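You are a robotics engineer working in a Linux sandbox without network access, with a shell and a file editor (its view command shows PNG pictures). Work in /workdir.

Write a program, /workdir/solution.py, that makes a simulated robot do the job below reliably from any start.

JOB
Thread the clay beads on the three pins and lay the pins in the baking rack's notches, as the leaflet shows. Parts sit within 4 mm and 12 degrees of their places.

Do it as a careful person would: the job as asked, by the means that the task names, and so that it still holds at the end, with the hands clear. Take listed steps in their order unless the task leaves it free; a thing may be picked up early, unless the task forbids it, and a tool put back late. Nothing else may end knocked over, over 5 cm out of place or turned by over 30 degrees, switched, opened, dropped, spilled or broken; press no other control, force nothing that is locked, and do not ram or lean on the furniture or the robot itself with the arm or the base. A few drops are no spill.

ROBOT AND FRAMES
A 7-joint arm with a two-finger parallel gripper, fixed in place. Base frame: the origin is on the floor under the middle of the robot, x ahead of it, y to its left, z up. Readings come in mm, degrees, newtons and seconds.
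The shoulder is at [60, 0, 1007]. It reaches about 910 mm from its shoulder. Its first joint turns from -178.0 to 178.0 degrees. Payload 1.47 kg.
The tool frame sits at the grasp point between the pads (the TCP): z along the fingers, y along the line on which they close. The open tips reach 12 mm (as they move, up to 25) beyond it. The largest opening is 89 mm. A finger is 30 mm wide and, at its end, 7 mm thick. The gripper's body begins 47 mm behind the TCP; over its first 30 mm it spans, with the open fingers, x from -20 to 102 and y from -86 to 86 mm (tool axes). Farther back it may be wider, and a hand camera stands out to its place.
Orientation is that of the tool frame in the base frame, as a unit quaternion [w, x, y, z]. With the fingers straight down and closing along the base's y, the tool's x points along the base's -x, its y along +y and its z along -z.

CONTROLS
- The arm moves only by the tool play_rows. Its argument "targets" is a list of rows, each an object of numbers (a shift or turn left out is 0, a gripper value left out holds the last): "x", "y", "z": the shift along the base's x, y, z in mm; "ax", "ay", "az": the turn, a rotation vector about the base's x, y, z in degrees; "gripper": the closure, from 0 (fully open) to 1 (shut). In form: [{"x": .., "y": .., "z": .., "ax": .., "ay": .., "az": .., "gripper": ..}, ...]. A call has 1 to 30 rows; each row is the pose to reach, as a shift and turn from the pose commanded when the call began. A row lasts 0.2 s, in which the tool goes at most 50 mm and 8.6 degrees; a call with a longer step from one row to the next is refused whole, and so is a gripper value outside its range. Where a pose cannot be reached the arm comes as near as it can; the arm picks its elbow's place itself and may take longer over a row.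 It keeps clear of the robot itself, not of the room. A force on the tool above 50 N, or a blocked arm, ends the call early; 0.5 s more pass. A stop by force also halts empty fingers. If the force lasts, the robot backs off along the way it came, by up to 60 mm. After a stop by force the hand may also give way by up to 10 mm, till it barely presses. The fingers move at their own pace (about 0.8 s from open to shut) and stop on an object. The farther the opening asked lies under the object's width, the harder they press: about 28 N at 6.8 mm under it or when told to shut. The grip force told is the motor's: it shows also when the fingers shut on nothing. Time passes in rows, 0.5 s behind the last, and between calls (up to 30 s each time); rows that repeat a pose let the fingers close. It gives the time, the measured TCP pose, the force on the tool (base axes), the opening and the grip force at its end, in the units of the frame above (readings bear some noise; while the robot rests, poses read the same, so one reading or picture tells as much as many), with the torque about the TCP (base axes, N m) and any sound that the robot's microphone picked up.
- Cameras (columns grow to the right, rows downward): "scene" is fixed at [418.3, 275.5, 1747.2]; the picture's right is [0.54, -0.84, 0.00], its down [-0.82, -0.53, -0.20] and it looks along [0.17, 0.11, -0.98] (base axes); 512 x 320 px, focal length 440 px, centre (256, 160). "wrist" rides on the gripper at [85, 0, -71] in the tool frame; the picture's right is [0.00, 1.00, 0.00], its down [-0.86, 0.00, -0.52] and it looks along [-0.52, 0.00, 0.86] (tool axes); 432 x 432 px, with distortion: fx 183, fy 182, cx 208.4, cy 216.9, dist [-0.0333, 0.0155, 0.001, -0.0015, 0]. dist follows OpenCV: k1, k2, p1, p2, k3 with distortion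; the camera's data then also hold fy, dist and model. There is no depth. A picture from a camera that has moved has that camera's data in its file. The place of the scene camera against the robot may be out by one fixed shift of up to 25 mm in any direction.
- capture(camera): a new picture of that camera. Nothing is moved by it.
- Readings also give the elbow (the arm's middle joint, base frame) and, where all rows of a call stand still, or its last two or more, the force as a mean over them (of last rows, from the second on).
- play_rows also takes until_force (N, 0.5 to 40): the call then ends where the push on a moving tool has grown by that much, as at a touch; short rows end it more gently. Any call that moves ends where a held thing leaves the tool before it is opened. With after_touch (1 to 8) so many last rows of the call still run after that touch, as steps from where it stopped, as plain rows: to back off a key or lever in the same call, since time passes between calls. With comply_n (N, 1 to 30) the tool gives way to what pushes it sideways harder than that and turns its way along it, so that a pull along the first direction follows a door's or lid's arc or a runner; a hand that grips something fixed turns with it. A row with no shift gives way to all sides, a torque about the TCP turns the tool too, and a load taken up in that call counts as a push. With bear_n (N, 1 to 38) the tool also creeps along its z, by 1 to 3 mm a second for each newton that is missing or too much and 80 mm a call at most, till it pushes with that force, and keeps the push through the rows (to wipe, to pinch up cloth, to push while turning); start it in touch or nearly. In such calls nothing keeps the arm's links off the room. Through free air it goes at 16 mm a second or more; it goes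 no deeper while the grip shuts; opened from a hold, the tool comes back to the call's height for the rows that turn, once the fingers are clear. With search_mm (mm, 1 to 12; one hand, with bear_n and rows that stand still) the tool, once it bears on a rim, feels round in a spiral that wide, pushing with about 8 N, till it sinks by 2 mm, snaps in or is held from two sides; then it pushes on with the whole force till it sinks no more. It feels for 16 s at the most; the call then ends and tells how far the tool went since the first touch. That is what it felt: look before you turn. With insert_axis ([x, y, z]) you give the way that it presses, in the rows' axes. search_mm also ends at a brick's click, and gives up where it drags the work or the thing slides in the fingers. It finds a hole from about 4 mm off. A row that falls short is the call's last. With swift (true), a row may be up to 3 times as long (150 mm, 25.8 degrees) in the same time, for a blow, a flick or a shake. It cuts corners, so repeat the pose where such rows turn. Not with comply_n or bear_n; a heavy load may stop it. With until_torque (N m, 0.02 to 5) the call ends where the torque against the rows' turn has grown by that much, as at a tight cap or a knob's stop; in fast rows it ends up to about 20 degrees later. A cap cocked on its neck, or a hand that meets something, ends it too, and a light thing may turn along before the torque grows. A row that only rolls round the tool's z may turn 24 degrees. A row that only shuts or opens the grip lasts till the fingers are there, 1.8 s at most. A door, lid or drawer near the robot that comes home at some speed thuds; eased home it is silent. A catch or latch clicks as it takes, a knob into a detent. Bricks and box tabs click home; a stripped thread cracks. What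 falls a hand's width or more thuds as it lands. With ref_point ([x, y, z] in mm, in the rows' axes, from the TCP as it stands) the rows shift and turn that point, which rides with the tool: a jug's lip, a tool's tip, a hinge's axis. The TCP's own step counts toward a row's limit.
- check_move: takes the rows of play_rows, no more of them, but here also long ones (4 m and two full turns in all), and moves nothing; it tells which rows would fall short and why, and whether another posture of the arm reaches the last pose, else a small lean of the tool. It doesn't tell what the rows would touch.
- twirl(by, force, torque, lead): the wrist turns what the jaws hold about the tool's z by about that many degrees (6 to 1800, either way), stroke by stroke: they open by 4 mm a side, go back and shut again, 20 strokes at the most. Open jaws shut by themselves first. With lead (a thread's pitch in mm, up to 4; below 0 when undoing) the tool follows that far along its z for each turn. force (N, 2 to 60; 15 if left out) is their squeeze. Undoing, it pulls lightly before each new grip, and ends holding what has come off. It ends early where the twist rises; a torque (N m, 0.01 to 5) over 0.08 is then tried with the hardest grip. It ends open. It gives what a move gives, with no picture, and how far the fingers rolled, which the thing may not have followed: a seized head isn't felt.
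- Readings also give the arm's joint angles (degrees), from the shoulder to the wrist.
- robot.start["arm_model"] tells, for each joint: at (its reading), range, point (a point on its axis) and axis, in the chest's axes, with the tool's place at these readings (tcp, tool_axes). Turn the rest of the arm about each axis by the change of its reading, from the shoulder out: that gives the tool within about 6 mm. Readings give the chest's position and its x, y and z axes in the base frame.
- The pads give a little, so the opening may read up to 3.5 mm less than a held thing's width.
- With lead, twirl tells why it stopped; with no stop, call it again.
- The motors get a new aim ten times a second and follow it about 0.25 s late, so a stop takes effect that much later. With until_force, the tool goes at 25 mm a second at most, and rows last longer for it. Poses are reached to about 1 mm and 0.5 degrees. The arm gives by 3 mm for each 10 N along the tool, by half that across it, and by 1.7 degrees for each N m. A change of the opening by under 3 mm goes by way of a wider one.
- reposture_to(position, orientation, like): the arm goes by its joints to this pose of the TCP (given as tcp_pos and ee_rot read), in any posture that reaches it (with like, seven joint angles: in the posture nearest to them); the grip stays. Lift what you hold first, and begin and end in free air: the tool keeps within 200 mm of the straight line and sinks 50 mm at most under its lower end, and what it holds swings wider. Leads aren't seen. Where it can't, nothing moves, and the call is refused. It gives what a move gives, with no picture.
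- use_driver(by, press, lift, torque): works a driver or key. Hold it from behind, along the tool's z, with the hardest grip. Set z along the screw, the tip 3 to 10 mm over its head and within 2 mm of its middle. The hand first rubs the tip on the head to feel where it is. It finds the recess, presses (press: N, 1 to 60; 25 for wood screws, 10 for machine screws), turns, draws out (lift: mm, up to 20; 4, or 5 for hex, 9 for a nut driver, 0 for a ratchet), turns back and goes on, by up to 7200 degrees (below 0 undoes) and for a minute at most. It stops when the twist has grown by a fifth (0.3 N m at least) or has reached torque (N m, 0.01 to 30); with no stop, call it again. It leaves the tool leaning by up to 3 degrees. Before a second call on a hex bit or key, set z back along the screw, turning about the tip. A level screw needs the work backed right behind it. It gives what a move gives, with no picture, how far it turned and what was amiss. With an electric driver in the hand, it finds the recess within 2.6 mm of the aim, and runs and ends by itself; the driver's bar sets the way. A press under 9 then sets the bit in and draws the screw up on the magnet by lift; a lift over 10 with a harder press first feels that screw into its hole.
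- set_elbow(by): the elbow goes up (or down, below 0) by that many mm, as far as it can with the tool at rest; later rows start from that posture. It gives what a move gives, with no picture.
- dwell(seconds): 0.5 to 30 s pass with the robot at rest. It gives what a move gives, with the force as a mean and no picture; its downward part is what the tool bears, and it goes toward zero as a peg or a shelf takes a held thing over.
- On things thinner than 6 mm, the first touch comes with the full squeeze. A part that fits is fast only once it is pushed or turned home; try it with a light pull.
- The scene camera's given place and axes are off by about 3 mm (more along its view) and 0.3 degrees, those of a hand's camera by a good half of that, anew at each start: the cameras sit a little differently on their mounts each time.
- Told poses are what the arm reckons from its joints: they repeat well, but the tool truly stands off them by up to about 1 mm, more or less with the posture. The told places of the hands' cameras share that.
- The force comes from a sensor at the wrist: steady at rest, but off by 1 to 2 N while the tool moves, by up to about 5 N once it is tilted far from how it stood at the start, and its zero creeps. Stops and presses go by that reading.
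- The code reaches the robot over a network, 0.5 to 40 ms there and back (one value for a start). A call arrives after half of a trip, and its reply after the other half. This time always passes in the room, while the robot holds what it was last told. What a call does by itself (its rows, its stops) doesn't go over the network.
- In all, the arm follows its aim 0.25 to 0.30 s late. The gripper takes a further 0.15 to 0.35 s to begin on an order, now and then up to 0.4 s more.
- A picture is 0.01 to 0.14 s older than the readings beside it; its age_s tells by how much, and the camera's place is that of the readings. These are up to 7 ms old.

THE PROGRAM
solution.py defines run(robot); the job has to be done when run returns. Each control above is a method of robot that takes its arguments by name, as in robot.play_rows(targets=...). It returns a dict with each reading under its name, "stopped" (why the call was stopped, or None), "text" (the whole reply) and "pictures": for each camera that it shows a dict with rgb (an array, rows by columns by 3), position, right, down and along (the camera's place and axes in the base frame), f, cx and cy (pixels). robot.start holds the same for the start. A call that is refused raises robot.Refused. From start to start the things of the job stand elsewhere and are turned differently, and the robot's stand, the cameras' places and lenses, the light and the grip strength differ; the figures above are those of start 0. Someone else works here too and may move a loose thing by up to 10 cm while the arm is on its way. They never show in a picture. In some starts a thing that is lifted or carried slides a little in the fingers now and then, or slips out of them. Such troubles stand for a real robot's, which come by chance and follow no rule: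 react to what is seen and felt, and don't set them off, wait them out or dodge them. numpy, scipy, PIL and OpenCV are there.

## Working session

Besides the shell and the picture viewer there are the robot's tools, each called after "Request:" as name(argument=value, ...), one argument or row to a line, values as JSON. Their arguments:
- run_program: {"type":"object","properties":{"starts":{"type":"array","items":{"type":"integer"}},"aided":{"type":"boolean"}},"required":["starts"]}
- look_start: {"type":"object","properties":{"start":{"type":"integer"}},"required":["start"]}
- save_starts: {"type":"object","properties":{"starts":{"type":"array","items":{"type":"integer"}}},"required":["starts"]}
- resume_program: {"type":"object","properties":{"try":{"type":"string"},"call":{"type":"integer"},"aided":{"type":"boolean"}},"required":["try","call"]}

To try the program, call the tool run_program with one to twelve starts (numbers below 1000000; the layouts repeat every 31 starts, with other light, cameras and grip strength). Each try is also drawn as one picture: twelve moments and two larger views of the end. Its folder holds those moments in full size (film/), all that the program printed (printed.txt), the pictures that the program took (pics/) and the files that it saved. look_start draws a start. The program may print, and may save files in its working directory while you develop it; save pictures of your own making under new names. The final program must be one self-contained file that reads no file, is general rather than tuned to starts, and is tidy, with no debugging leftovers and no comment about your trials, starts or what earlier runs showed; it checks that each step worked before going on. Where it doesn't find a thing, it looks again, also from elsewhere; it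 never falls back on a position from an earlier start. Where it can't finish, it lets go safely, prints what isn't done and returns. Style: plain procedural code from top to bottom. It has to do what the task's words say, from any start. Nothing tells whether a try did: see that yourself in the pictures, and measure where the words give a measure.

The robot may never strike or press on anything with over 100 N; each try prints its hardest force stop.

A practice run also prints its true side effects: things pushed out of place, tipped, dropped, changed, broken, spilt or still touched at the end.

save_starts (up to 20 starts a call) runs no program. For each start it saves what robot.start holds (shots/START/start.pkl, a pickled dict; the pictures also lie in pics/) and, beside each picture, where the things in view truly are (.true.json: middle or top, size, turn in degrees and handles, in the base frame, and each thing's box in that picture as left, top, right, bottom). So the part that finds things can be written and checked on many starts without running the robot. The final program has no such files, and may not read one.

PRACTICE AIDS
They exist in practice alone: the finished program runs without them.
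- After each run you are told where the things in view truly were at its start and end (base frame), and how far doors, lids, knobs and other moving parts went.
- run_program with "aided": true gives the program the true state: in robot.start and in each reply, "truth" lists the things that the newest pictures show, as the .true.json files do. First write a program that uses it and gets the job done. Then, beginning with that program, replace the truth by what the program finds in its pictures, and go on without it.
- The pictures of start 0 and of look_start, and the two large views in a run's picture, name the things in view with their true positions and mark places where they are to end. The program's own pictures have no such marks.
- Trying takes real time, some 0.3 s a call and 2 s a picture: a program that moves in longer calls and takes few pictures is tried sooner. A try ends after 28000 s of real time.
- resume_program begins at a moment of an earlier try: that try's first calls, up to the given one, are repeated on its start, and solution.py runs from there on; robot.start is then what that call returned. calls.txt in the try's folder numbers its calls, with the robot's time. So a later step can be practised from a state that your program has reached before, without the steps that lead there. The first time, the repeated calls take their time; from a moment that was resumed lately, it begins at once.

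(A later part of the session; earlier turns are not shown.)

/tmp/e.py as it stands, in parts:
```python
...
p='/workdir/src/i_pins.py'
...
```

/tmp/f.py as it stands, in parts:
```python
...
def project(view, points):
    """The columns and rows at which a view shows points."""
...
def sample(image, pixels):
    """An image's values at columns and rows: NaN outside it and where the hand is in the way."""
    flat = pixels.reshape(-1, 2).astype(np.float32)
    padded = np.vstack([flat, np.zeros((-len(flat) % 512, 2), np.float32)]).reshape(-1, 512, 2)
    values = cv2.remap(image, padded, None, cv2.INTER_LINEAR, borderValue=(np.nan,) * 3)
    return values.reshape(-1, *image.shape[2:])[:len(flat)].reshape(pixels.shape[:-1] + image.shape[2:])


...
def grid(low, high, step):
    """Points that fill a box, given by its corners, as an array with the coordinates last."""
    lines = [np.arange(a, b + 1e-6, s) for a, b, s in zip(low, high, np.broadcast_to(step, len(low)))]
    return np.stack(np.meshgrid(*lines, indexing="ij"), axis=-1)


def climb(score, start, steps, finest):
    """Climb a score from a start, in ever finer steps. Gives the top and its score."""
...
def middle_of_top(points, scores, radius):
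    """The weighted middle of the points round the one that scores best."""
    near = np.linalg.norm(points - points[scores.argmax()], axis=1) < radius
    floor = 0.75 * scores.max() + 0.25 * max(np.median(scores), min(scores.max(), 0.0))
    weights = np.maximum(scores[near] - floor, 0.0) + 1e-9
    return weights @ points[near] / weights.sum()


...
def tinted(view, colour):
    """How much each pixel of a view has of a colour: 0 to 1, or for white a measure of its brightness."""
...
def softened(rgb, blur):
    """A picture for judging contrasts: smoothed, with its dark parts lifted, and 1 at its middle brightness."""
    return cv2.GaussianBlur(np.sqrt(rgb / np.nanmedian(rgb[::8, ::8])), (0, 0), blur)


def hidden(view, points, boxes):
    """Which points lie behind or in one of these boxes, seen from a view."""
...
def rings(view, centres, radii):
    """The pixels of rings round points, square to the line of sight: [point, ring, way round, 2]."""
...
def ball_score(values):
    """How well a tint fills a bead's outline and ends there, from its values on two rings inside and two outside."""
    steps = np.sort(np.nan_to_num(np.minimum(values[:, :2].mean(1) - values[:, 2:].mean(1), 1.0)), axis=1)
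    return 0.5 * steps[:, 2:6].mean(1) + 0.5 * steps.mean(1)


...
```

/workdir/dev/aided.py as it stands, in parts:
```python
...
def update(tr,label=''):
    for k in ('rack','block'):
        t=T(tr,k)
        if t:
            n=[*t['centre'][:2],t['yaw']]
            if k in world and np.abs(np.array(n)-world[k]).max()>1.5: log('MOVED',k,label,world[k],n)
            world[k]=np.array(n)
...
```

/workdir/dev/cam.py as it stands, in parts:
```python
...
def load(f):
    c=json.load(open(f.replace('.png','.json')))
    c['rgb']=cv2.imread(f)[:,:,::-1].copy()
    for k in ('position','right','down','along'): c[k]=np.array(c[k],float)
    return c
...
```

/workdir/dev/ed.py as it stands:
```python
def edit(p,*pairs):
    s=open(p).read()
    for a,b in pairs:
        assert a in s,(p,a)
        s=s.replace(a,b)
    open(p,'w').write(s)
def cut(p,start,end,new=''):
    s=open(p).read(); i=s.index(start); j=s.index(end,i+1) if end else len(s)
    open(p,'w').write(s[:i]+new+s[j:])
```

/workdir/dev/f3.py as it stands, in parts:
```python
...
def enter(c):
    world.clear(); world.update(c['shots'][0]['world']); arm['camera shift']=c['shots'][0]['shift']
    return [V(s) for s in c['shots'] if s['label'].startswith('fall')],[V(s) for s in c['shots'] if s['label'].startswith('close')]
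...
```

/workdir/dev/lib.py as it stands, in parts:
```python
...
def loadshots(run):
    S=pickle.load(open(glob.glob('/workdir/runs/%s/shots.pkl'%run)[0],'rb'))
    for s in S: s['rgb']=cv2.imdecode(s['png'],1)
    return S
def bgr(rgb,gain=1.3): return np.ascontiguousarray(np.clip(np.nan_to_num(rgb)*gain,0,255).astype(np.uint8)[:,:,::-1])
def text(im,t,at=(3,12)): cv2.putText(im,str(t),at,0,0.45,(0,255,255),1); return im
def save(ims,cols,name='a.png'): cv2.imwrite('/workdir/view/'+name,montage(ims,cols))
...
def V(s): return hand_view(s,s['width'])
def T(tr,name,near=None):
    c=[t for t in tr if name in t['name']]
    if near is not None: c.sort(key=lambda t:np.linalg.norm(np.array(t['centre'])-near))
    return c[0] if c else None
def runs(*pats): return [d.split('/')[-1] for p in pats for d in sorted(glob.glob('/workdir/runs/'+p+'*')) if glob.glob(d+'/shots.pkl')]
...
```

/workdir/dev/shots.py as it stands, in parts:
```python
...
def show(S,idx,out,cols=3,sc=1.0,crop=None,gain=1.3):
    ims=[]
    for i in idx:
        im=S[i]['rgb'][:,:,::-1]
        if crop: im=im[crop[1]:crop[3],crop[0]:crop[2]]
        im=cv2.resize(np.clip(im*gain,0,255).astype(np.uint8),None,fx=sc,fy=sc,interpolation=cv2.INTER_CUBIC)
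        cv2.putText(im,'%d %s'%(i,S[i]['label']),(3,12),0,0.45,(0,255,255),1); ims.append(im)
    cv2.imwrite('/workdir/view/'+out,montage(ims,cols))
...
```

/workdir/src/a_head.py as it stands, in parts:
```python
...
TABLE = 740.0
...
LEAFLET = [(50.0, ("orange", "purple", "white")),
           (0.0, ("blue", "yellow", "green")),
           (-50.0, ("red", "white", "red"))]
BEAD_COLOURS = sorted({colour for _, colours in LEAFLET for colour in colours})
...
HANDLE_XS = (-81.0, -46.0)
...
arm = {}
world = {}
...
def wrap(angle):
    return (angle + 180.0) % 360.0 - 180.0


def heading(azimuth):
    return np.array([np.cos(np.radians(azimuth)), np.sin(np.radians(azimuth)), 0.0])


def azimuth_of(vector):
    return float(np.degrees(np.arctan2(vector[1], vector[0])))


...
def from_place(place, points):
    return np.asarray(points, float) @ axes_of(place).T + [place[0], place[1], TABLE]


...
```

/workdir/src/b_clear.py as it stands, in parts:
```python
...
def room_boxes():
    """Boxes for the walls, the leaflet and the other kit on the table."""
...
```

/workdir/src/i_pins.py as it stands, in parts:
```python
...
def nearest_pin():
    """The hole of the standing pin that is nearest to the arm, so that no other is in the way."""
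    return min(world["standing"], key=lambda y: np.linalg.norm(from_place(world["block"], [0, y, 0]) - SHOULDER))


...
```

View /workdir/view/a.png

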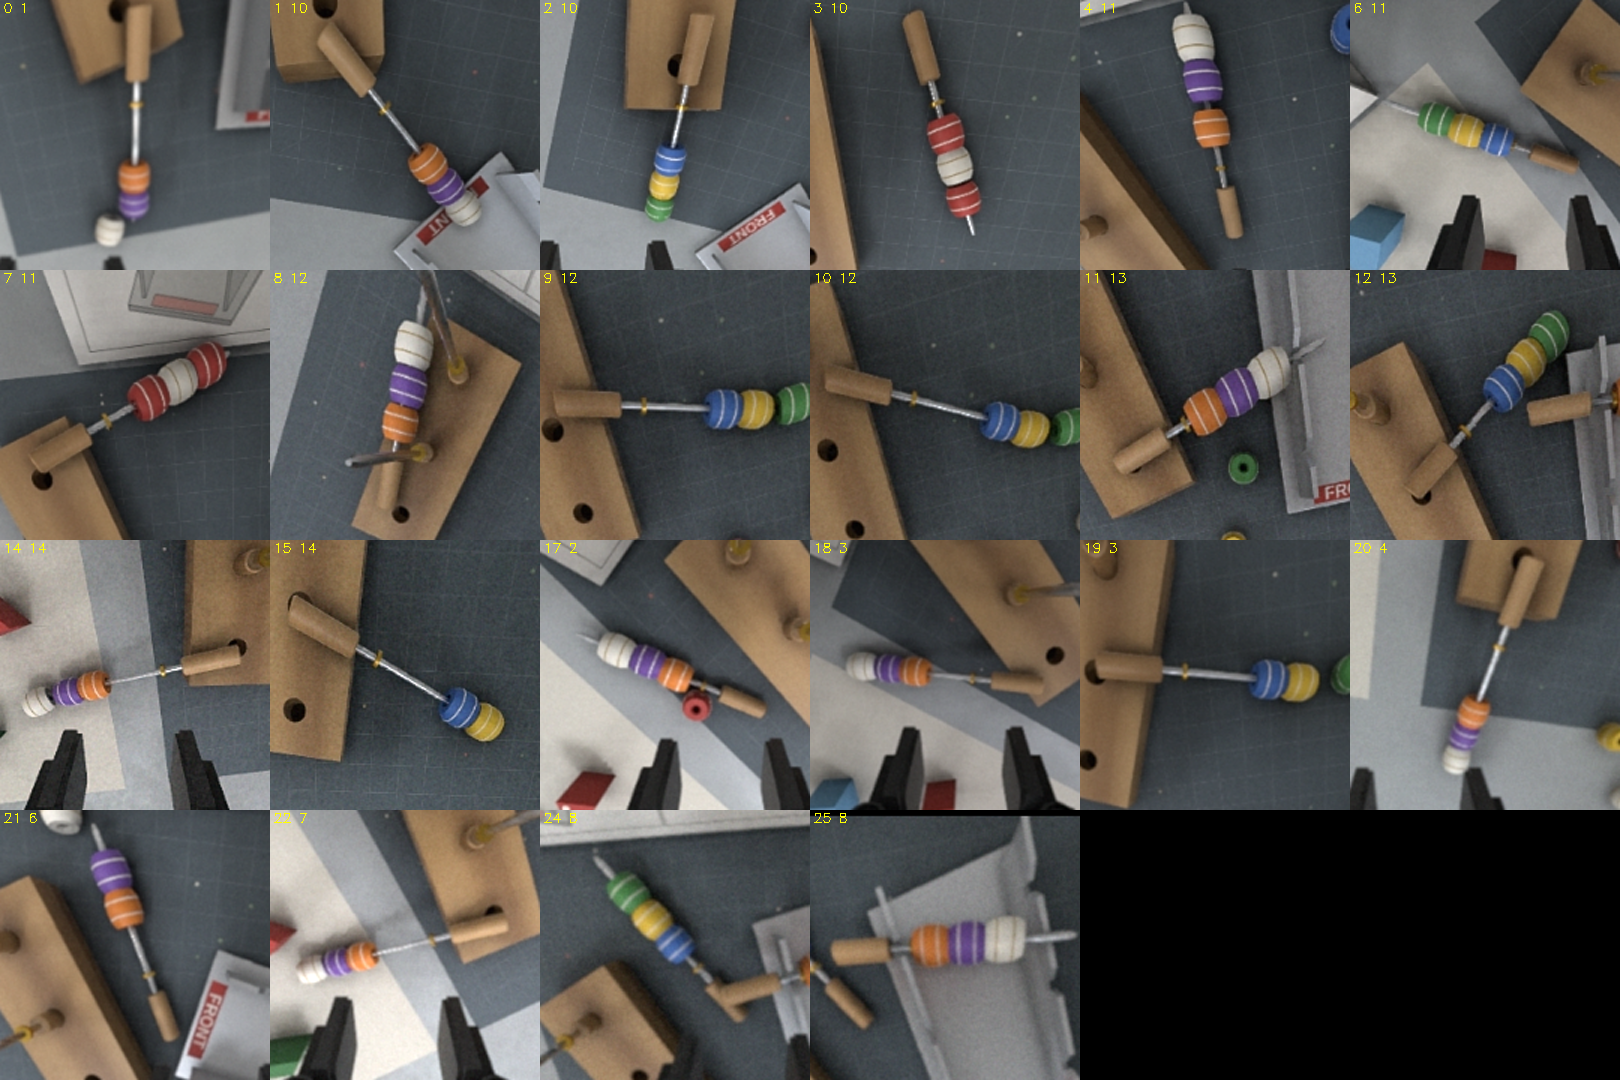

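```bash
cd /workdir && cat > dev/p_fall.py <<'E'
def balls_among(views, colour, points):
    """The middles of the three likeliest beads of a colour among these points, from several views."""
    scores = np.mean([ball_score(sample(tinted(view, colour), rings(view, points, BEAD_RINGS))) for view in views], 0)
    middles = []
    while len(middles) < 3 and scores.max() > 0.2:
        middles.append(middle_of_top(points, scores, 12.0)); SC.append(scores.max())
        scores[np.linalg.norm(points - middles[-1], axis=1) < 18.0] = -1.0
    return middles


def pin_axes(pins):
    """The ways toward the tip of pins that are given as rows (azimuth, slope, ...)."""
    azimuths, slopes = np.radians(pins[:, :2]).T
    return np.column_stack([np.cos(azimuths) * np.cos(slopes), np.sin(azimuths) * np.cos(slopes), np.sin(slopes)])


def pin_score(views, bead, colour):
    """A score for pins through a first bead, given as rows (azimuth, slope, the bead's x), from what the views show."""
    layers = [(view, softened(view["rgb"], 0.5), tinted(view, "wood")) for view in views]
    handle = np.linspace(HANDLE_XS[0] + 2.0, HANDLE_XS[1] - 2.0, 6)

    def score(pins):
        ways, total = pin_axes(pins), 0.0
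        wire = np.linspace(HANDLE_XS[1] + 2.0, pins[:, 2] - 13.0, 6, axis=1)
        ...
    return score
E
cat > dev/f4.py <<'E'
from f3 import *
import time
BEAD_RINGS=(5.5,8.0,13.0,15.5); SC=[]
exec(open('/workdir/dev/p_fall.py').read())
C=pickle.load(open('/workdir/dev/fall.pkl','rb'))
for i,c in enumerate(C):
    far,near=enter(c); SC.clear(); t0=time.time()
    foot=from_place(world['block'],[0,c['hole'],0])
    pts=foot+grid((-170,-170,7),(170,170,43),3.0).reshape(-1,3)
    pts=pts[np.linalg.norm((pts-foot)[:,:2],axis=1)<170]
    M=balls_among(far,c['colours'][0],pts)
    if c['true'] is None: print(i,c['run'],c['colours'][0],'none',np.round(SC,2)); continue
    h,d,xs=c['true']; b=h+(xs[0]+63.5)*d
    print(i,c['run'],len(far),c['colours'][0],[(np.round(m-b,1).tolist(),round(float(s),2)) for m,s in zip(M,SC)],'%.1fs'%(time.time()-t0), round(np.linalg.norm((b-foot)[:2])))
E
python3 dev/f4.py
```

```text
0 049_start1 3 orange [([0.4, -0.1, 0.0], 0.38), ([4.1, 2.2, 23.3], 0.31)] 1.4s 99
1 049_start10 3 orange [([1.6, 2.3, 0.6], 0.82), ([-5.8, -5.6, -13.8], 0.38), ([6.5, 7.5, 19.4], 0.36)] 0.9s 103
2 049_start10 3 blue [([3.2, 2.2, 16.4], 0.25), ([0.1, -0.0, -8.0], 0.23)] 1.1s 109
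3 049_start10 3 red [([1.2, 1.8, 4.1], 0.77), ([-37.6, -16.4, 5.6], 0.62), ([-35.1, -5.0, 22.8], 0.38)] 0.9s 107
4 049_start11 3 orange [([0.3, 2.1, 4.3], 0.5), ([-4.4, 2.5, 25.2], 0.33), ([-61.2, 6.9, -0.7], 0.26)] 1.0s 112
5 049_start11 blue none []
6 049_start11 3 blue [([0.6, 0.1, 5.1], 0.75), ([-4.0, -5.1, 23.7], 0.36)] 1.1s 94
7 049_start11 3 red [([0.1, 1.3, 0.8], 0.82), ([17.9, -37.4, -8.9], 0.61), ([15.7, -30.4, 11.2], 0.37)] 0.9s 81
8 049_start12 3 orange [([-0.8, 2.8, 0.8], 0.34), ([3.7, 7.4, -18.4], 0.22)] 1.0s 61
9 049_start12 3 blue [([0.4, 3.4, 2.0], 0.63), ([1.8, 11.8, 19.8], 0.31)] 1.0s 105
10 049_start12 3 blue [([1.1, 3.4, 1.5], 0.67), ([2.4, 13.1, 19.6], 0.31)] 1.0s 110
11 049_start13 3 orange [([-0.3, 1.9, 3.2], 0.78), ([1.2, -2.8, -15.2], 0.38)] 1.0s 55
12 049_start13 3 blue [([-1.9, 1.7, 1.2], 0.58), ([-3.0, 7.1, 19.8], 0.32), ([0.2, -9.0, -13.9], 0.24)] 1.2s 82
13 049_start13 red none [0.3 0.3]
14 049_start14 3 orange [([0.1, 0.2, 0.7], 0.79), ([1.2, -8.1, 19.2], 0.35)] 1.0s 101
15 049_start14 3 blue [([0.3, 1.8, 1.7], 0.65), ([2.7, 10.7, 19.4], 0.31)] 0.9s 105
16 049_start2 orange none []
17 049_start2 3 orange [([0.5, -0.8, 3.5], 0.53), ([-3.8, -3.0, 24.1], 0.32), ([-48.2, -22.2, 0.9], 0.26)] 1.0s 106
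18 049_start3 3 orange [([0.2, 0.3, -2.1], 0.58), ([-2.4, -4.9, 17.3], 0.4)] 1.0s 98
19 049_start3 3 blue [([0.8, 1.9, 1.0], 0.66), ([1.0, 10.2, 19.5], 0.32)] 1.0s 104
20 049_start4 3 orange [([0.9, 0.3, -4.5], 0.32), ([3.3, -0.8, 20.3], 0.29)] 1.0s 95
21 049_start6 3 orange [([-1.5, -1.1, 4.9], 0.54), ([-7.6, 0.9, 24.8], 0.32), ([-73.2, -30.2, 0.0], 0.24)] 1.1s 116
22 049_start7 3 orange [([0.0, -0.9, 1.5], 0.77), ([-1.6, -8.8, 20.0], 0.36)] 1.3s 97
23 049_start8 orange none []
24 049_start8 3 blue [([-1.9, -0.9, 6.5], 0.36), ([-5.7, -0.5, 27.3], 0.23)] 1.3s 93
25 049_start8 3 blue [([23.5, 89.3, -24.3], 0.35), ([19.5, 91.9, -3.7], 0.24)] 1.0s 140
```

```bash
cd /workdir && cat > dev/p_fall.py <<'E'
def best_two(scores):
    """The mean of the two best of several views' scores."""
    return np.sort(scores, axis=0)[-2:].mean(0)


def balls_among(views, colour, points):
    """The middles of the likeliest beads of a colour among these points, as several views show them."""
    scores = best_two([ball_score(sample(tinted(view, colour), rings(view, points, BEAD_RINGS))) for view in views])
    middles = []
    while len(middles) < 3 and scores.max() > 0.4:
        middles.append(middle_of_top(points, scores, 12.0)); SC.append(scores.max())
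        scores[np.linalg.norm(points - middles[-1], axis=1) < 25.0] = -1.0
    return middles


def pin_ways(pins):
    """The ways toward the tips of pins. A pin is [x, y, z of its first bead, azimuth, slope, that bead's x on it]."""
    azimuths, slopes = np.radians(pins[:, 3:5]).T
    return np.column_stack([np.cos(azimuths) * np.cos(slopes), np.sin(azimuths) * np.cos(slopes), np.sin(slopes)])


def pin_score(view, colour):
    """A score for pins: how well a view shows their handle, their bare wire and their first bead."""
    image, wood, tint = softened(view["rgb"], 0.5), tinted(view, "wood"), tinted(view, colour)
    outer, inner = HANDLE_XS

    def score(pins):
        def pixels(xs, y):
            points = pins[:, None, :3] + (xs - pins[:, 5:])[..., None] * ways[:, None] + y * across[:, None]
            return project(view, points)

        def contrast(inside, outside):
            steps = np.nan_to_num(sample(image, inside) - sample(image, outside))
            return np.tanh(np.linalg.norm(steps, axis=-1) / 0.3)

        ways = pin_ways(pins)
        across = np.cross(ways, pins[:, :3] - view["position"])
        across /= np.linalg.norm(across, axis=1, keepdims=True)
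        handle, wire = np.linspace(outer + 2.0, inner - 2.0, 5), np.linspace(inner + 3.0, pins[:, 5] - 13.0, 5, axis=1)
        sides = np.mean([contrast(pixels(handle, 4.7 * k), pixels(handle, 7.3 * k)) for k in (-1, 1)], axis=(0, 2))
        ridge = np.minimum(*(contrast(pixels(wire, 0.0), pixels(wire, y)) for y in (-3.3, 3.3))).mean(1)
        woods = np.nan_to_num(sample(wood, pixels(np.array([outer + 2.0, inner - 1.5, inner + 1.5]), 0.0)))
        ends = contrast(pixels(np.array([outer + 1.5, inner - 1.5]), 0.0), pixels(np.array([outer - 2.0, inner + 2.0]), 0.0))
        bead = ball_score(sample(tint, rings(view, pins[:, :3], (8.0, 9.0, 11.5, 12.5))))
        return W[0]*sides + W[1]*ridge + W[2]*ends.mean(1) + W[3]*(woods[:, :2].min(1) - woods[:, 2]) + W[4]*bead

    return score

W=[1,1,0.5,0.5,1]
def fallen_pin(views, colour, spot):
    """The middle of the handle and the way to the tip of a pin that lies near a spot with such a first bead."""
    scores = [pin_score(view, colour) for view in views]
    points = np.r_[spot[:2], TABLE] + grid((-160, -160, 7), (160, 160, 46), 3.0).reshape(-1, 3)
    lies = grid((0, -20, -22), (356, 16, 38), 4.0).reshape(-1, 3)
    fits = []
    for bead in balls_among(views, colour, points):
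        pins = np.hstack([np.tile(bead, (len(lies), 1)), lies])
        start = pins[best_two([score(pins) for score in scores]).argmax()]
        fits.append(climb(lambda pins: best_two([score(pins) for score in scores]), start, (1, 1, 1, 1, 1, 1), 0.2))
    pin, clearness = max(fits, key=lambda fit: fit[1], default=(None, 0.0))
    if pin is None: return None,None,0
    way = pin_ways(pin[None])[0]
    return pin[:3] + (np.mean(HANDLE_XS) - pin[5]) * way, way, clearness
E
cat > dev/f4.py <<'E'
from f3 import *
import time,multiprocessing as mp
BEAD_RINGS=(5.5,8.0,13.0,15.5); SC=[]
exec(open('/workdir/dev/p_fall.py').read())
C=pickle.load(open('/workdir/dev/fall.pkl','rb'))
def one(i):
    c=C[i]; far,near=enter(c); t0=time.time(); out='%d %s'%(i,c['colours'][0][:2])
    for views in (far,near):
        if not views: continue
        H,D,q=fallen_pin(views,c['colours'][0],from_place(world['block'],[0,c['hole'],0]))
        if c['true'] is None or H is None: out+=' | %s q %.2f'%('standing' if c['true'] is None else 'MISSED',q); continue
        h,d,xs=c['true']; side=heading(azimuth_of(d)+90)
        out+=' | %5.1f %5.1f %5.1f az %5.1f sl %5.1f q %.2f'%((H-h)@d,(H-h)@side,(H-h)[2],wrap(azimuth_of(D)-azimuth_of(d)),np.degrees(np.arcsin(D[2])-np.arcsin(d[2])),q)
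    return out+' %.0fs'%(time.time()-t0)
if __name__=='__main__':
    cv2.setNumThreads(1)
    with mp.Pool(4) as p: print('\n'.join(p.map(one,range(len(C)))))
E
nproc; OMP_NUM_THREADS=1 python3 dev/f4.py
```

```text
2
0 or |  -0.1  -1.0   1.3 az   0.6 sl  -0.6 q 2.42 |  -0.1  -0.6   0.4 az   0.2 sl   0.5 q 3.11 11s
1 or |  -0.9  -0.9   4.3 az   0.2 sl  -2.8 q 2.93 |  -1.0  -0.8   1.2 az   0.2 sl   1.1 q 3.08 10s
2 bl | MISSED q 0.00 |   0.4  -1.0   0.3 az   0.1 sl   0.5 q 2.95 7s
3 re |   0.1   1.9  -1.4 az  -7.8 sl  12.9 q 2.93 |  -0.8   0.5   2.1 az  -0.9 sl   1.8 q 3.23 11s
4 or |   0.3   1.2  -0.3 az   0.6 sl   3.9 q 2.82 |   0.2   1.5   2.4 az  -0.3 sl   2.1 q 3.10 10s
5 bl | standing q 0.00 3s
6 bl |   2.1   0.5   1.4 az   0.0 sl   5.4 q 2.63 |   0.8   0.3   0.9 az   0.9 sl   0.7 q 2.47 8s
7 re |  -0.1   1.0   2.0 az  -0.5 sl   0.0 q 2.78 |  -0.2   1.0   0.3 az   0.1 sl   1.4 q 2.88 12s
8 or |   2.0   2.7   8.6 az  -0.1 sl -15.5 q 2.44 | MISSED q 0.00 6s
9 bl |  -0.7  -1.6   2.6 az   0.3 sl   1.5 q 2.82 |  -0.8  -1.7   2.3 az   0.9 sl   0.1 q 3.00 11s
10 bl |  -0.7  -0.8   0.2 az  -0.1 sl   0.1 q 2.97 |  -0.6  -0.8   1.8 az   0.1 sl   1.4 q 2.92 11s
11 or |   0.2   0.5   0.6 az  -1.0 sl   0.8 q 2.77 |  -1.0   0.6  -0.1 az  -0.9 sl   1.9 q 2.98 9s
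12 bl |  -0.1  -0.8   0.2 az   1.5 sl   5.9 q 2.56 |   0.4  -1.3  -2.3 az   0.8 sl   4.2 q 2.76 9s
13 re | standing q 0.00 4s
14 or |   1.9  -0.2   0.3 az   0.6 sl   1.6 q 2.98 |   0.6  -0.1   1.0 az   0.3 sl   1.2 q 3.09 11s
15 bl |   0.3  -1.2  -0.1 az   0.0 sl   1.7 q 2.81 |   0.6  -1.2   0.2 az   0.4 sl   1.9 q 2.94 8s
16 or | standing q 0.00 4s
17 or |   1.4  -1.0   1.5 az   0.5 sl  -0.8 q 2.77 |   0.3  -2.0   1.2 az   1.3 sl   0.6 q 2.91 9s
18 or |  20.4  -1.4 -29.2 az   1.5 sl  28.5 q 2.19 |   1.1  -2.4 -10.3 az   1.5 sl   7.6 q 2.42 9s
19 bl |   0.6   1.0  -0.2 az  -0.5 sl   1.2 q 2.75 |   0.3   0.8  -0.3 az  -0.5 sl   2.4 q 2.95 8s
20 or |  -0.3  -0.1   3.7 az  -0.0 sl  -2.7 q 2.42 |  -0.3   0.5   0.7 az   0.1 sl   0.8 q 3.13 11s
21 or |   0.8  -1.2   2.0 az   0.9 sl   1.4 q 2.87 |   0.4  -1.5   2.7 az   0.9 sl   0.7 q 3.11 8s
22 or |   6.2  -3.8 -10.2 az   3.2 sl   8.0 q 2.39 |   0.2  -0.6   1.4 az   0.4 sl   0.0 q 2.73 10s
23 or | standing q 0.00 3s
24 bl |   0.8  -0.2   1.2 az   0.0 sl   2.4 q 2.58 |  -1.2  -0.5   0.1 az   0.3 sl   0.7 q 2.65 8s
25 bl | -21.9 -22.5 -23.5 az 131.6 sl  -2.9 q 2.63 | -22.4 -22.7 -23.3 az 128.5 sl   0.3 q 2.68 5s
```

```bash
cd /workdir && cat > dev/f5.py <<'E'
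from f3 import *
C=pickle.load(open('/workdir/dev/fall.pkl','rb')); ims=[]
for i in (18,8,12,2):
    far,near=enter(C[i]); h,d,xs=C[i]['true']
    print(i,[np.round(v['position']-(h+40*d)) for v in near],d)
    for v in (near if i!=2 else far[:2]): ims.append(text(bgr(v['whole']),i))
save(ims,4)
E
python3 dev/f5.py
```

```text
18 [array([ 23., -46., 189.]), array([-21.,  44., 189.])] [ 0.9  0.4 -0.2]
8 [array([ 13., -51., 188.]), array([-11.,  47., 189.])] [1.  0.2 0. ]
12 [array([-39., -27., 183.]), array([ 39.,  31., 183.])] [ 0.6 -0.8 -0.3]
2 [array([ -9.,  49., 185.]), array([ 10., -49., 185.])] [-0.9 -0.2 -0.3]
```

View /workdir/view/a.png

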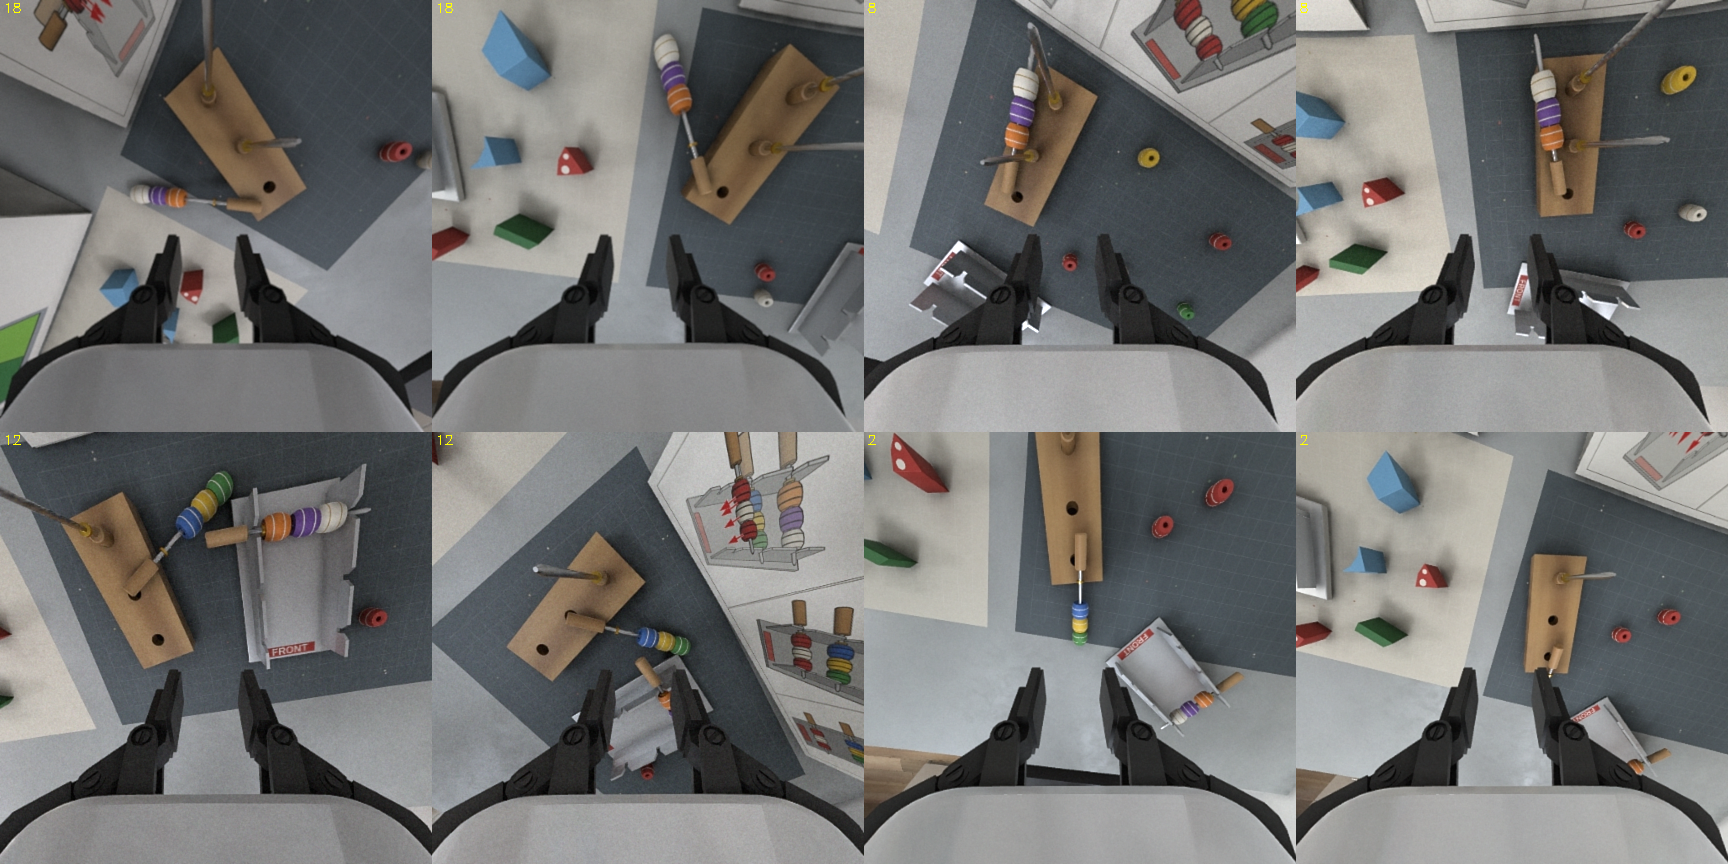

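```bash
cd /workdir && python3 - <<'E'
import sys; sys.path.insert(0,'dev')
from ed import *
edit('dev/p_fall.py',('return np.sort(scores, axis=0)[-2:].mean(0)','return np.mean(scores,axis=0)'),('scores.max() > 0.4:','scores.max() > 0.2:'),
 ('    lies = grid(','    points = points[~hidden(views[0], points, room_boxes()[:3])]\n    lies = grid('))
edit('dev/f4.py',('for views in (far,near):','for views in (far[1:],far[1:]+near if near else []):'))
E
sed -i 's/mp.Pool(4)/mp.Pool(2)/' dev/f4.py; OMP_NUM_THREADS=1 python3 dev/f4.py
```

```text
0 or |   0.9  -1.2   0.4 az   2.2 sl  -1.6 q 1.92 |   0.0  -0.8   0.8 az   0.7 sl   0.1 q 2.45 8s
1 or |  -0.2  -0.6   2.0 az  -0.2 sl  -1.8 q 2.72 |  -0.6  -0.5   2.0 az  -0.1 sl  -0.7 q 2.83 7s
2 bl | MISSED q 0.00 |   0.3  -1.1   0.1 az   0.3 sl   0.6 q 1.83 4s
3 re |   0.2   1.2  -0.5 az  -2.7 sl   3.6 q 2.81 |  -0.6   0.4   2.0 az  -1.3 sl   1.2 q 2.96 7s
4 or |   0.3   1.2  -0.3 az   0.6 sl   3.9 q 2.82 |   0.0   1.6   1.7 az  -0.2 sl   0.7 q 2.94 10s
5 bl | standing q 0.00 1s
6 bl |   1.8   1.4  -0.9 az  -1.4 sl   9.5 q 2.32 |   1.4   0.5   2.5 az   0.5 sl  -0.4 q 2.36 7s
7 re |  -0.3   1.5   3.3 az   0.1 sl  -0.5 q 2.67 |  -0.1   1.2   2.2 az  -0.0 sl  -0.3 q 2.74 6s
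8 or |   1.1   2.3   2.5 az   0.8 sl  -1.0 q 2.39 |   1.5   2.0   3.1 az   1.4 sl  -3.5 q 2.44 8s
9 bl |  -1.3  -1.4   1.5 az   2.8 sl  16.4 q 2.54 |  -0.6  -1.4   3.3 az   0.8 sl  -0.6 q 2.77 6s
10 bl |  -0.6  -0.6   3.8 az  -0.1 sl  -1.8 q 2.80 |  -0.5  -0.6   3.1 az   0.2 sl  -0.6 q 2.87 5s
11 or |  -0.7   1.3   3.4 az  -0.9 sl   0.8 q 2.69 |  -0.7   0.9   1.6 az  -0.9 sl   1.4 q 2.77 6s
12 bl |  -0.1  -0.8   0.2 az   1.5 sl   5.9 q 2.56 |   0.1  -1.2  -1.0 az   1.5 sl   5.9 q 2.61 7s
13 re | standing q 1.53 2s
14 or |   2.2   0.5  -6.2 az   0.1 sl   4.7 q 2.52 |   1.1  -0.7   2.8 az   0.8 sl  -0.9 q 2.78 8s
15 bl |   0.1  -1.2   2.6 az   0.0 sl  -0.1 q 2.42 |   0.5  -1.3   1.4 az   0.3 sl   1.1 q 2.65 7s
16 or | standing q 0.00 1s
17 or |   1.4  -1.0   1.5 az   0.5 sl  -0.8 q 2.77 |   1.3  -1.6   2.6 az   0.7 sl  -0.8 q 2.76 9s
18 or |   0.4   1.4   5.1 az  -1.4 sl  -2.8 q 2.32 |   0.4   1.8   5.2 az  -1.9 sl  -3.9 q 2.36 7s
19 bl |  -0.1   1.1  -0.1 az   2.1 sl  17.1 q 2.42 |   0.4   1.2   1.5 az  -0.4 sl   1.1 q 2.63 6s
20 or | MISSED q 0.00 |   0.1   0.5   1.3 az   0.1 sl   0.1 q 2.40 6s
21 or |   0.8  -1.2   2.0 az   0.9 sl   1.4 q 2.87 |   0.5  -1.3   2.5 az   0.9 sl   0.6 q 2.97 11s
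22 or |   0.6  -1.1   4.1 az   0.7 sl  -1.5 q 2.39 |   0.5  -0.7   2.2 az   0.4 sl  -0.3 q 2.50 7s
23 or | standing q 0.00 1s
24 bl |   0.8  -0.2   1.2 az   0.0 sl   2.4 q 2.58 |  -0.5  -0.4   0.8 az   0.0 sl   0.5 q 2.54 8s
25 bl | -21.9 -22.5 -23.5 az 131.6 sl  -2.9 q 2.63 | -22.0 -22.4 -23.0 az 131.1 sl  -5.0 q 2.65 7s
```

```bash
cd /workdir && python3 - <<'E'
import sys; sys.path.insert(0,'dev')
from ed import *
cut('dev/p_fall.py','def pin_score','def fallen_pin','''def pin_score(views, colour):
    """A score for pins: how well views show their handle, their bare wire and their first two beads."""
    layers = [(view, softened(view["rgb"], 0.5), tinted(view, "wood"), tinted(view, colour)) for view in views]
    outer, inner = HANDLE_XS
    handle = np.linspace(outer + 2.0, inner - 2.0, 5)

    def score_in(pins, view, rgb, wood, tint):
        def at(image, xs, y=0.0):
            points = pins[:, None, :3] + (xs - pins[:, 5:])[..., None] * ways[:, None] + y * across[:, None]
            return sample(image, project(view, points))

        def step(inside, outside):
            return np.tanh(np.linalg.norm(np.nan_to_num(inside - outside), axis=-1) / 0.3)

        def sides(xs, inside, outside):
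            return np.array([step(at(rgb, xs, way * inside), at(rgb, xs, way * outside)) for way in (-1, 1)])

        ways = pin_ways(pins)
        across = np.cross(ways, pins[:, :3] - view["position"])
        across /= np.linalg.norm(across, axis=1, keepdims=True)
        wire, beads = np.linspace(inner + 3.0, pins[:, 5] - 13.0, 5, axis=1), pins[:, 5:] + [-2.0, 2.0, 19.0, 23.0]
        outline = sides(handle, 4.7, 7.3).mean(0), sides(wire, 0.0, 3.3).min(0), sides(beads, 8.8, 11.6).mean(0)
        ends = step(at(rgb, np.array([outer + 1.5, inner - 1.5])), at(rgb, np.array([outer - 2.0, inner + 2.0])))
        tints = (np.nan_to_num(at(wood, np.array([outer + 2.0, inner - 1.5, inner + 1.5]))) @ [0.5, 0.5, -1.0]
                 + np.nan_to_num(at(tint, pins[:, 5:] + [-7.5, 7.5, -12.5, 12.5])) @ [0.5, 0.5, -0.5, -0.5])
        return sum(part.mean(1) for part in outline) + 0.5 * (ends.mean(1) + tints)

    return lambda pins: np.mean([score_in(pins, *layer) for layer in layers], axis=0)


''')
edit('dev/p_fall.py',('scores = [pin_score(view, colour) for view in views]','score = pin_score(views, colour)'),
('pins[best_two([score(pins) for score in scores]).argmax()]','pins[score(pins).argmax()]'),
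('climb(lambda pins: best_two([score(pins) for score in scores]), start, (1, 1, 1, 1, 1, 1), 0.2)','climb(score, start, [2.0] * 6, 0.3)'))
edit('dev/f4.py',('for views in (far[1:],far[1:]+near if near else []):','for views in (far,near,far[1:]+near if near else []):'))
E
OMP_NUM_THREADS=1 python3 dev/f4.py
```

```text
0 or |   0.4  -0.8   0.4 az   0.6 sl   1.2 q 2.66 |   0.0  -0.4   0.1 az   0.1 sl   1.0 q 3.88 |  -0.1  -0.7   1.3 az   0.3 sl   0.5 q 3.01 13s
1 or |  -0.3  -0.7   2.8 az   0.2 sl  -1.5 q 3.54 |  -1.0  -0.8   1.6 az  -0.1 sl  -0.7 q 3.93 |  -0.4  -0.6   2.1 az  -0.1 sl  -0.7 q 3.62 12s
2 bl |   0.5  -1.1  -3.0 az   0.0 sl   8.5 q 1.92 |   0.4  -0.9   0.3 az   0.0 sl   0.0 q 3.83 |   0.9  -1.2   0.9 az   0.3 sl  -1.5 q 2.40 9s
3 re |  -0.2   0.2   2.7 az  -1.2 sl  -0.3 q 3.76 |  -0.7   0.7   2.4 az  -1.4 sl  -0.5 q 4.18 |  -0.5   0.5   1.9 az  -1.2 sl   0.5 q 3.87 14s
4 or |   0.9   1.9   2.4 az  -0.7 sl  -0.8 q 3.25 |   0.2   1.4   2.0 az  -0.4 sl  -0.5 q 4.09 |   0.1   1.6   1.4 az  -0.7 sl  -0.5 q 3.89 15s
5 bl | standing q 0.00 2s
6 bl |   2.2   0.6   1.5 az   0.5 sl   3.7 q 3.07 |   1.0   0.4   1.5 az   0.5 sl  -1.0 q 3.19 |   1.9   0.7   3.2 az   0.3 sl  -2.8 q 3.02 11s
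7 re |   0.4   1.2   1.4 az  -0.3 sl  -1.0 q 3.27 |  -0.2   1.0  -0.4 az  -0.3 sl   1.5 q 3.61 |   0.0   1.2   1.2 az  -0.3 sl   1.5 q 3.41 11s
8 or |   1.6   2.5   3.8 az  -1.0 sl  -1.8 q 3.21 |   2.1   2.8   5.5 az  -1.7 sl  -6.5 q 3.62 |   1.7   2.9   4.6 az  -1.7 sl  -4.5 q 3.43 10s
9 bl |  -0.1  -1.5   2.5 az   0.9 sl  -0.5 q 3.46 |  -0.7  -1.8   1.8 az   0.9 sl  -0.3 q 3.97 |  -0.5  -1.4   3.3 az   0.9 sl  -0.5 q 3.63 10s
10 bl |   0.0  -1.1   2.1 az   0.4 sl  -0.7 q 3.60 |  -0.5  -1.1   0.7 az   0.7 sl   0.8 q 3.85 |  -0.3  -0.8   2.6 az   0.4 sl   0.3 q 3.69 9s
11 or |   0.1   0.8   1.2 az  -0.9 sl   0.5 q 3.53 |  -1.0   0.6  -0.4 az  -0.9 sl   1.0 q 3.82 |  -0.6   1.0   2.0 az  -1.1 sl  -1.0 q 3.62 12s
12 bl |   1.0  -1.0   0.4 az   0.3 sl   0.5 q 3.07 |   0.5  -1.3  -2.3 az   1.1 sl   2.8 q 3.58 |   0.3  -1.3  -1.6 az   1.1 sl   3.0 q 3.38 11s
13 re | standing q 2.28 3s
14 or |   2.5  -0.6   1.0 az   0.7 sl  -0.8 q 3.13 |   1.2  -0.2   0.4 az   0.4 sl   1.0 q 3.69 |   1.5  -0.7   2.2 az   0.7 sl   0.0 q 3.27 12s
15 bl |   0.8  -1.4   1.5 az   0.5 sl   0.5 q 3.32 |   0.6  -1.2   0.1 az   0.5 sl   1.7 q 3.82 |   0.6  -1.4   1.2 az   0.5 sl   0.7 q 3.39 11s
16 or | standing q 0.00 2s
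17 or |   1.7  -1.0   1.7 az   0.4 sl  -1.8 q 2.99 |   1.1  -1.8   2.0 az   0.4 sl  -2.0 q 3.68 |   1.4  -1.3   2.3 az   0.2 sl  -1.5 q 3.55 12s
18 or |  19.0  -1.3 -26.5 az   1.1 sl  23.2 q 2.34 |   0.3   0.5  -0.3 az  -0.6 sl   0.0 q 3.10 |   0.1   1.6   5.4 az  -0.1 sl   2.8 q 2.71 10s
19 bl |   1.0   1.0   0.6 az  -0.2 sl   1.0 q 3.29 |   0.5   1.0  -0.5 az  -0.5 sl   1.5 q 3.79 |   0.4   1.2   1.5 az  -0.5 sl   0.2 q 3.43 10s
20 or |   0.4   0.3   1.7 az  -0.5 sl  -0.2 q 2.40 |  -0.0   0.8   1.2 az  -0.3 sl  -0.7 q 3.60 |   0.2   0.7   1.7 az  -0.8 sl  -1.0 q 2.69 9s
21 or |   1.3  -0.7   2.7 az   0.2 sl  -0.5 q 3.03 |   0.5  -1.3   3.4 az   0.4 sl  -1.2 q 3.95 |   1.3  -1.0   3.2 az   0.4 sl  -1.5 q 3.79 13s
22 or |   1.8  -0.7   1.7 az   0.7 sl  -0.3 q 2.82 |   0.5  -0.5   0.9 az   0.4 sl  -0.3 q 3.17 |   0.8  -0.7   2.2 az   0.4 sl  -1.3 q 2.88 11s
23 or | standing q 0.00 2s
24 bl |   1.3   0.3   3.2 az  -0.7 sl  -1.5 q 3.03 |  -1.0  -0.3   0.3 az   0.0 sl  -0.3 q 3.74 |  -0.4  -0.4   0.6 az   0.0 sl   0.5 q 3.58 12s
25 bl | -22.4 -22.2 -21.3 az 130.7 sl  -7.5 q 3.12 | -22.4 -22.4 -23.1 az 129.5 sl  -3.0 q 3.75 | -22.2 -22.2 -22.9 az 131.0 sl  -5.5 q 3.66 10s
```

```bash
cd /workdir && cat > dev/f6.py <<'E'
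from f3 import *
BEAD_RINGS=(5.5,8.0,13.0,15.5); SC=[]
exec(open('/workdir/dev/p_fall.py').read())
res=[]
for r in runs('049_','019_start22','036_start3','036_start42','041_'):
    S=loadshots(r)
    for k in range(len(S)-1):
        if S[k]['label'].startswith('sight_pin<take_pin') and S[k+1]['label']==S[k]['label'] and not S[k-1]['label']==S[k]['label']:
            world.clear(); world.update(S[k+1]['world']); arm['camera shift']=S[k]['shift']
            hole=[y for y,c in world['standing'].items() if len(c)==3]
            if not hole: continue
            hole=hole[0]; col=world['standing'][hole][-1]; views=[V(S[k]),V(S[k+1])]; SC.clear()
            column=from_place(world['block'],grid((-21,hole-21,100),(21,hole+21,136),1.5).reshape(-1,3))
            tops=balls_among(views,col,column); t=T(S[k+1]['truth'],col+' clay',from_place(world['block'],[0,hole,130]))
            tz=t['centre'][2]-TABLE
            line=(r,col,tz,np.round(tops[0]-t['centre'],1) if tops else None,np.round(SC[:1],2))
            if not tops or tz>115 or abs(tops[0][2]-t['centre'][2])>5: print(*line)
            else: res.append([*(tops[0]-t['centre']),SC[0]])
res=np.array(res); print(len(res),res.mean(0),res.std(0),res.min(0),res.max(0))
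E
python3 dev/f6.py
```

```text
049_start1 white 109.0 [0.1 1.9 6.5] [1.]
049_start10 white 109.0 [-1.2  1.7  9.2] [1.]
049_start11 green 127.0 [ 0.6 -0.4  1. ] [0.9]
049_start2 white 109.0 [-0.7  1.1  6.7] [1.]
049_start2 white 127.0 [1.8 1.  1.7] [0.9]
049_start3 white 109.0 [0.7 0.1 5.2] [1.]
049_start6 white 109.0 [-0.9  1.6  9.3] [1.]
049_start7 white 109.0 [-0.6  0.6  5.8] [1.]
049_start8 white 109.0 [-0.5  0.5  8.9] [1.]
049_start8 white 109.0 [-0.2 -0.2  6.2] [1.]
019_start22 white 109.0 [-1.6  0.6  9. ] [1.]
019_start22 white 127.0 [-0.8  0.1  3.4] [1.]
036_start38 white 109.0 [-0.1  1.1  5.6] [1.]
036_start39 white 109.0 [-1.8  0.8  8.1] [1.]
036_start39 white 109.0 [-1.1  1.   7.6] [1.]
036_start39 white 109.0 [-1.4  1.2  8.8] [1.]
036_start42 white 109.0 [-0.3  1.   6.2] [1.]
041_start15 white 109.0 [ 0.6 -0.   7.1] [1.]
041_start22 white 109.0 [-1.5  0.7  8. ] [1.]
041_start224 white 109.0 [0.2 1.  6.6] [1.]
041_start38 white 109.0 [-0.4  1.2  6.1] [1.]
041_start41 white 109.0 [0.3 1.6 6.9] [1.]
041_start41 red 109.0 [0.5 0.5 5.1] [0.9]
41 [ 0.2 -0.1  3.2  0.9] [0.7 0.9 0.8 0.1] [-1.4 -2.8  1.7  0.7] [1.5 1.1 5.  1. ]
```

```bash
cd /workdir && cat > dev/f6.py <<'E'
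from f3 import *
BEAD_RINGS=(5.5,8.0,13.0,15.5)
res=[]; neg=[]
for r in runs('049_','019_','020_','036_','041_','045_','047_','030_'):
    S=loadshots(r)
    for k in range(len(S)-1):
        if S[k]['label'].startswith('sight_pin') and S[k+1]['label']==S[k]['label'] and not S[k-1]['label']==S[k]['label']:
            world.clear(); world.update(S[k+1]['world']); arm['camera shift']=S[k]['shift']
            if 'take_pin' in S[k]['label']:
                hole=[y for y,c in world['standing'].items() if len(c)==3]
                if not hole: continue
                hole=hole[0]; col=world['standing'][hole][-1]
            else:
                if k%3: continue
                hole=nearest_pin(); 
                if len(world['standing'][hole])>0: continue
                col=('white','green','red')[k//3%3]
                if col==LEAFLET[len(world['laid'])][1][0]: continue
            views=[V(S[k]),V(S[k+1])]
            column=from_place(world['block'],grid((-18,hole-18,103),(18,hole+18,133),1.5).reshape(-1,3))
            each=np.array([ball_score(sample(tinted(v,col),rings(v,column,BEAD_RINGS))) for v in views])
            sc=each.mean(0); top=middle_of_top(column,sc,12.0)
            t=T(S[k+1]['truth'],col+' clay',from_place(world['block'],[0,hole,130])); tz=t['centre'][2]-TABLE if t else 0
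            row=[top[2]-TABLE,sc.max(),each.min(0).max()]
            if tz>115 and 'take_pin' in S[k]['label']: print(r,col,'perched',np.round(row,2).tolist())
            elif tz>100 and 'take_pin' in S[k]['label']: res.append(row)
            else: neg.append(row+[BEAD_COLOURS.index(col)])
np.set_printoptions(precision=2)
res=np.array(res); neg=np.array(neg); print(len(res),np.percentile(res,[0,1,5,50,95,99,100],axis=0).T); print(len(neg),np.percentile(neg,[50,90,95,99,100],axis=0).T)
E
python3 dev/f6.py
```

```text
049_start11 green perched [127.37, 0.91, 0.91]
049_start2 white perched [127.69, 0.85, 0.71]
019_start22 white perched [129.14, 0.97, 0.95]
163 [[110.78 110.85 111.23 112.55 117.11 118.09 118.3 ]
 [  0.73   0.76   0.88   0.93   1.     1.     1.  ]
 [  0.6    0.66   0.86   0.92   1.     1.     1.  ]]
79 [[115.71 132.72 132.91 133.   133.  ]
 [  0.01   0.28   0.36   0.39   0.47]
 [  0.     0.03   0.23   0.3    0.34]
 [  4.     4.2    5.     5.     5.  ]]
```

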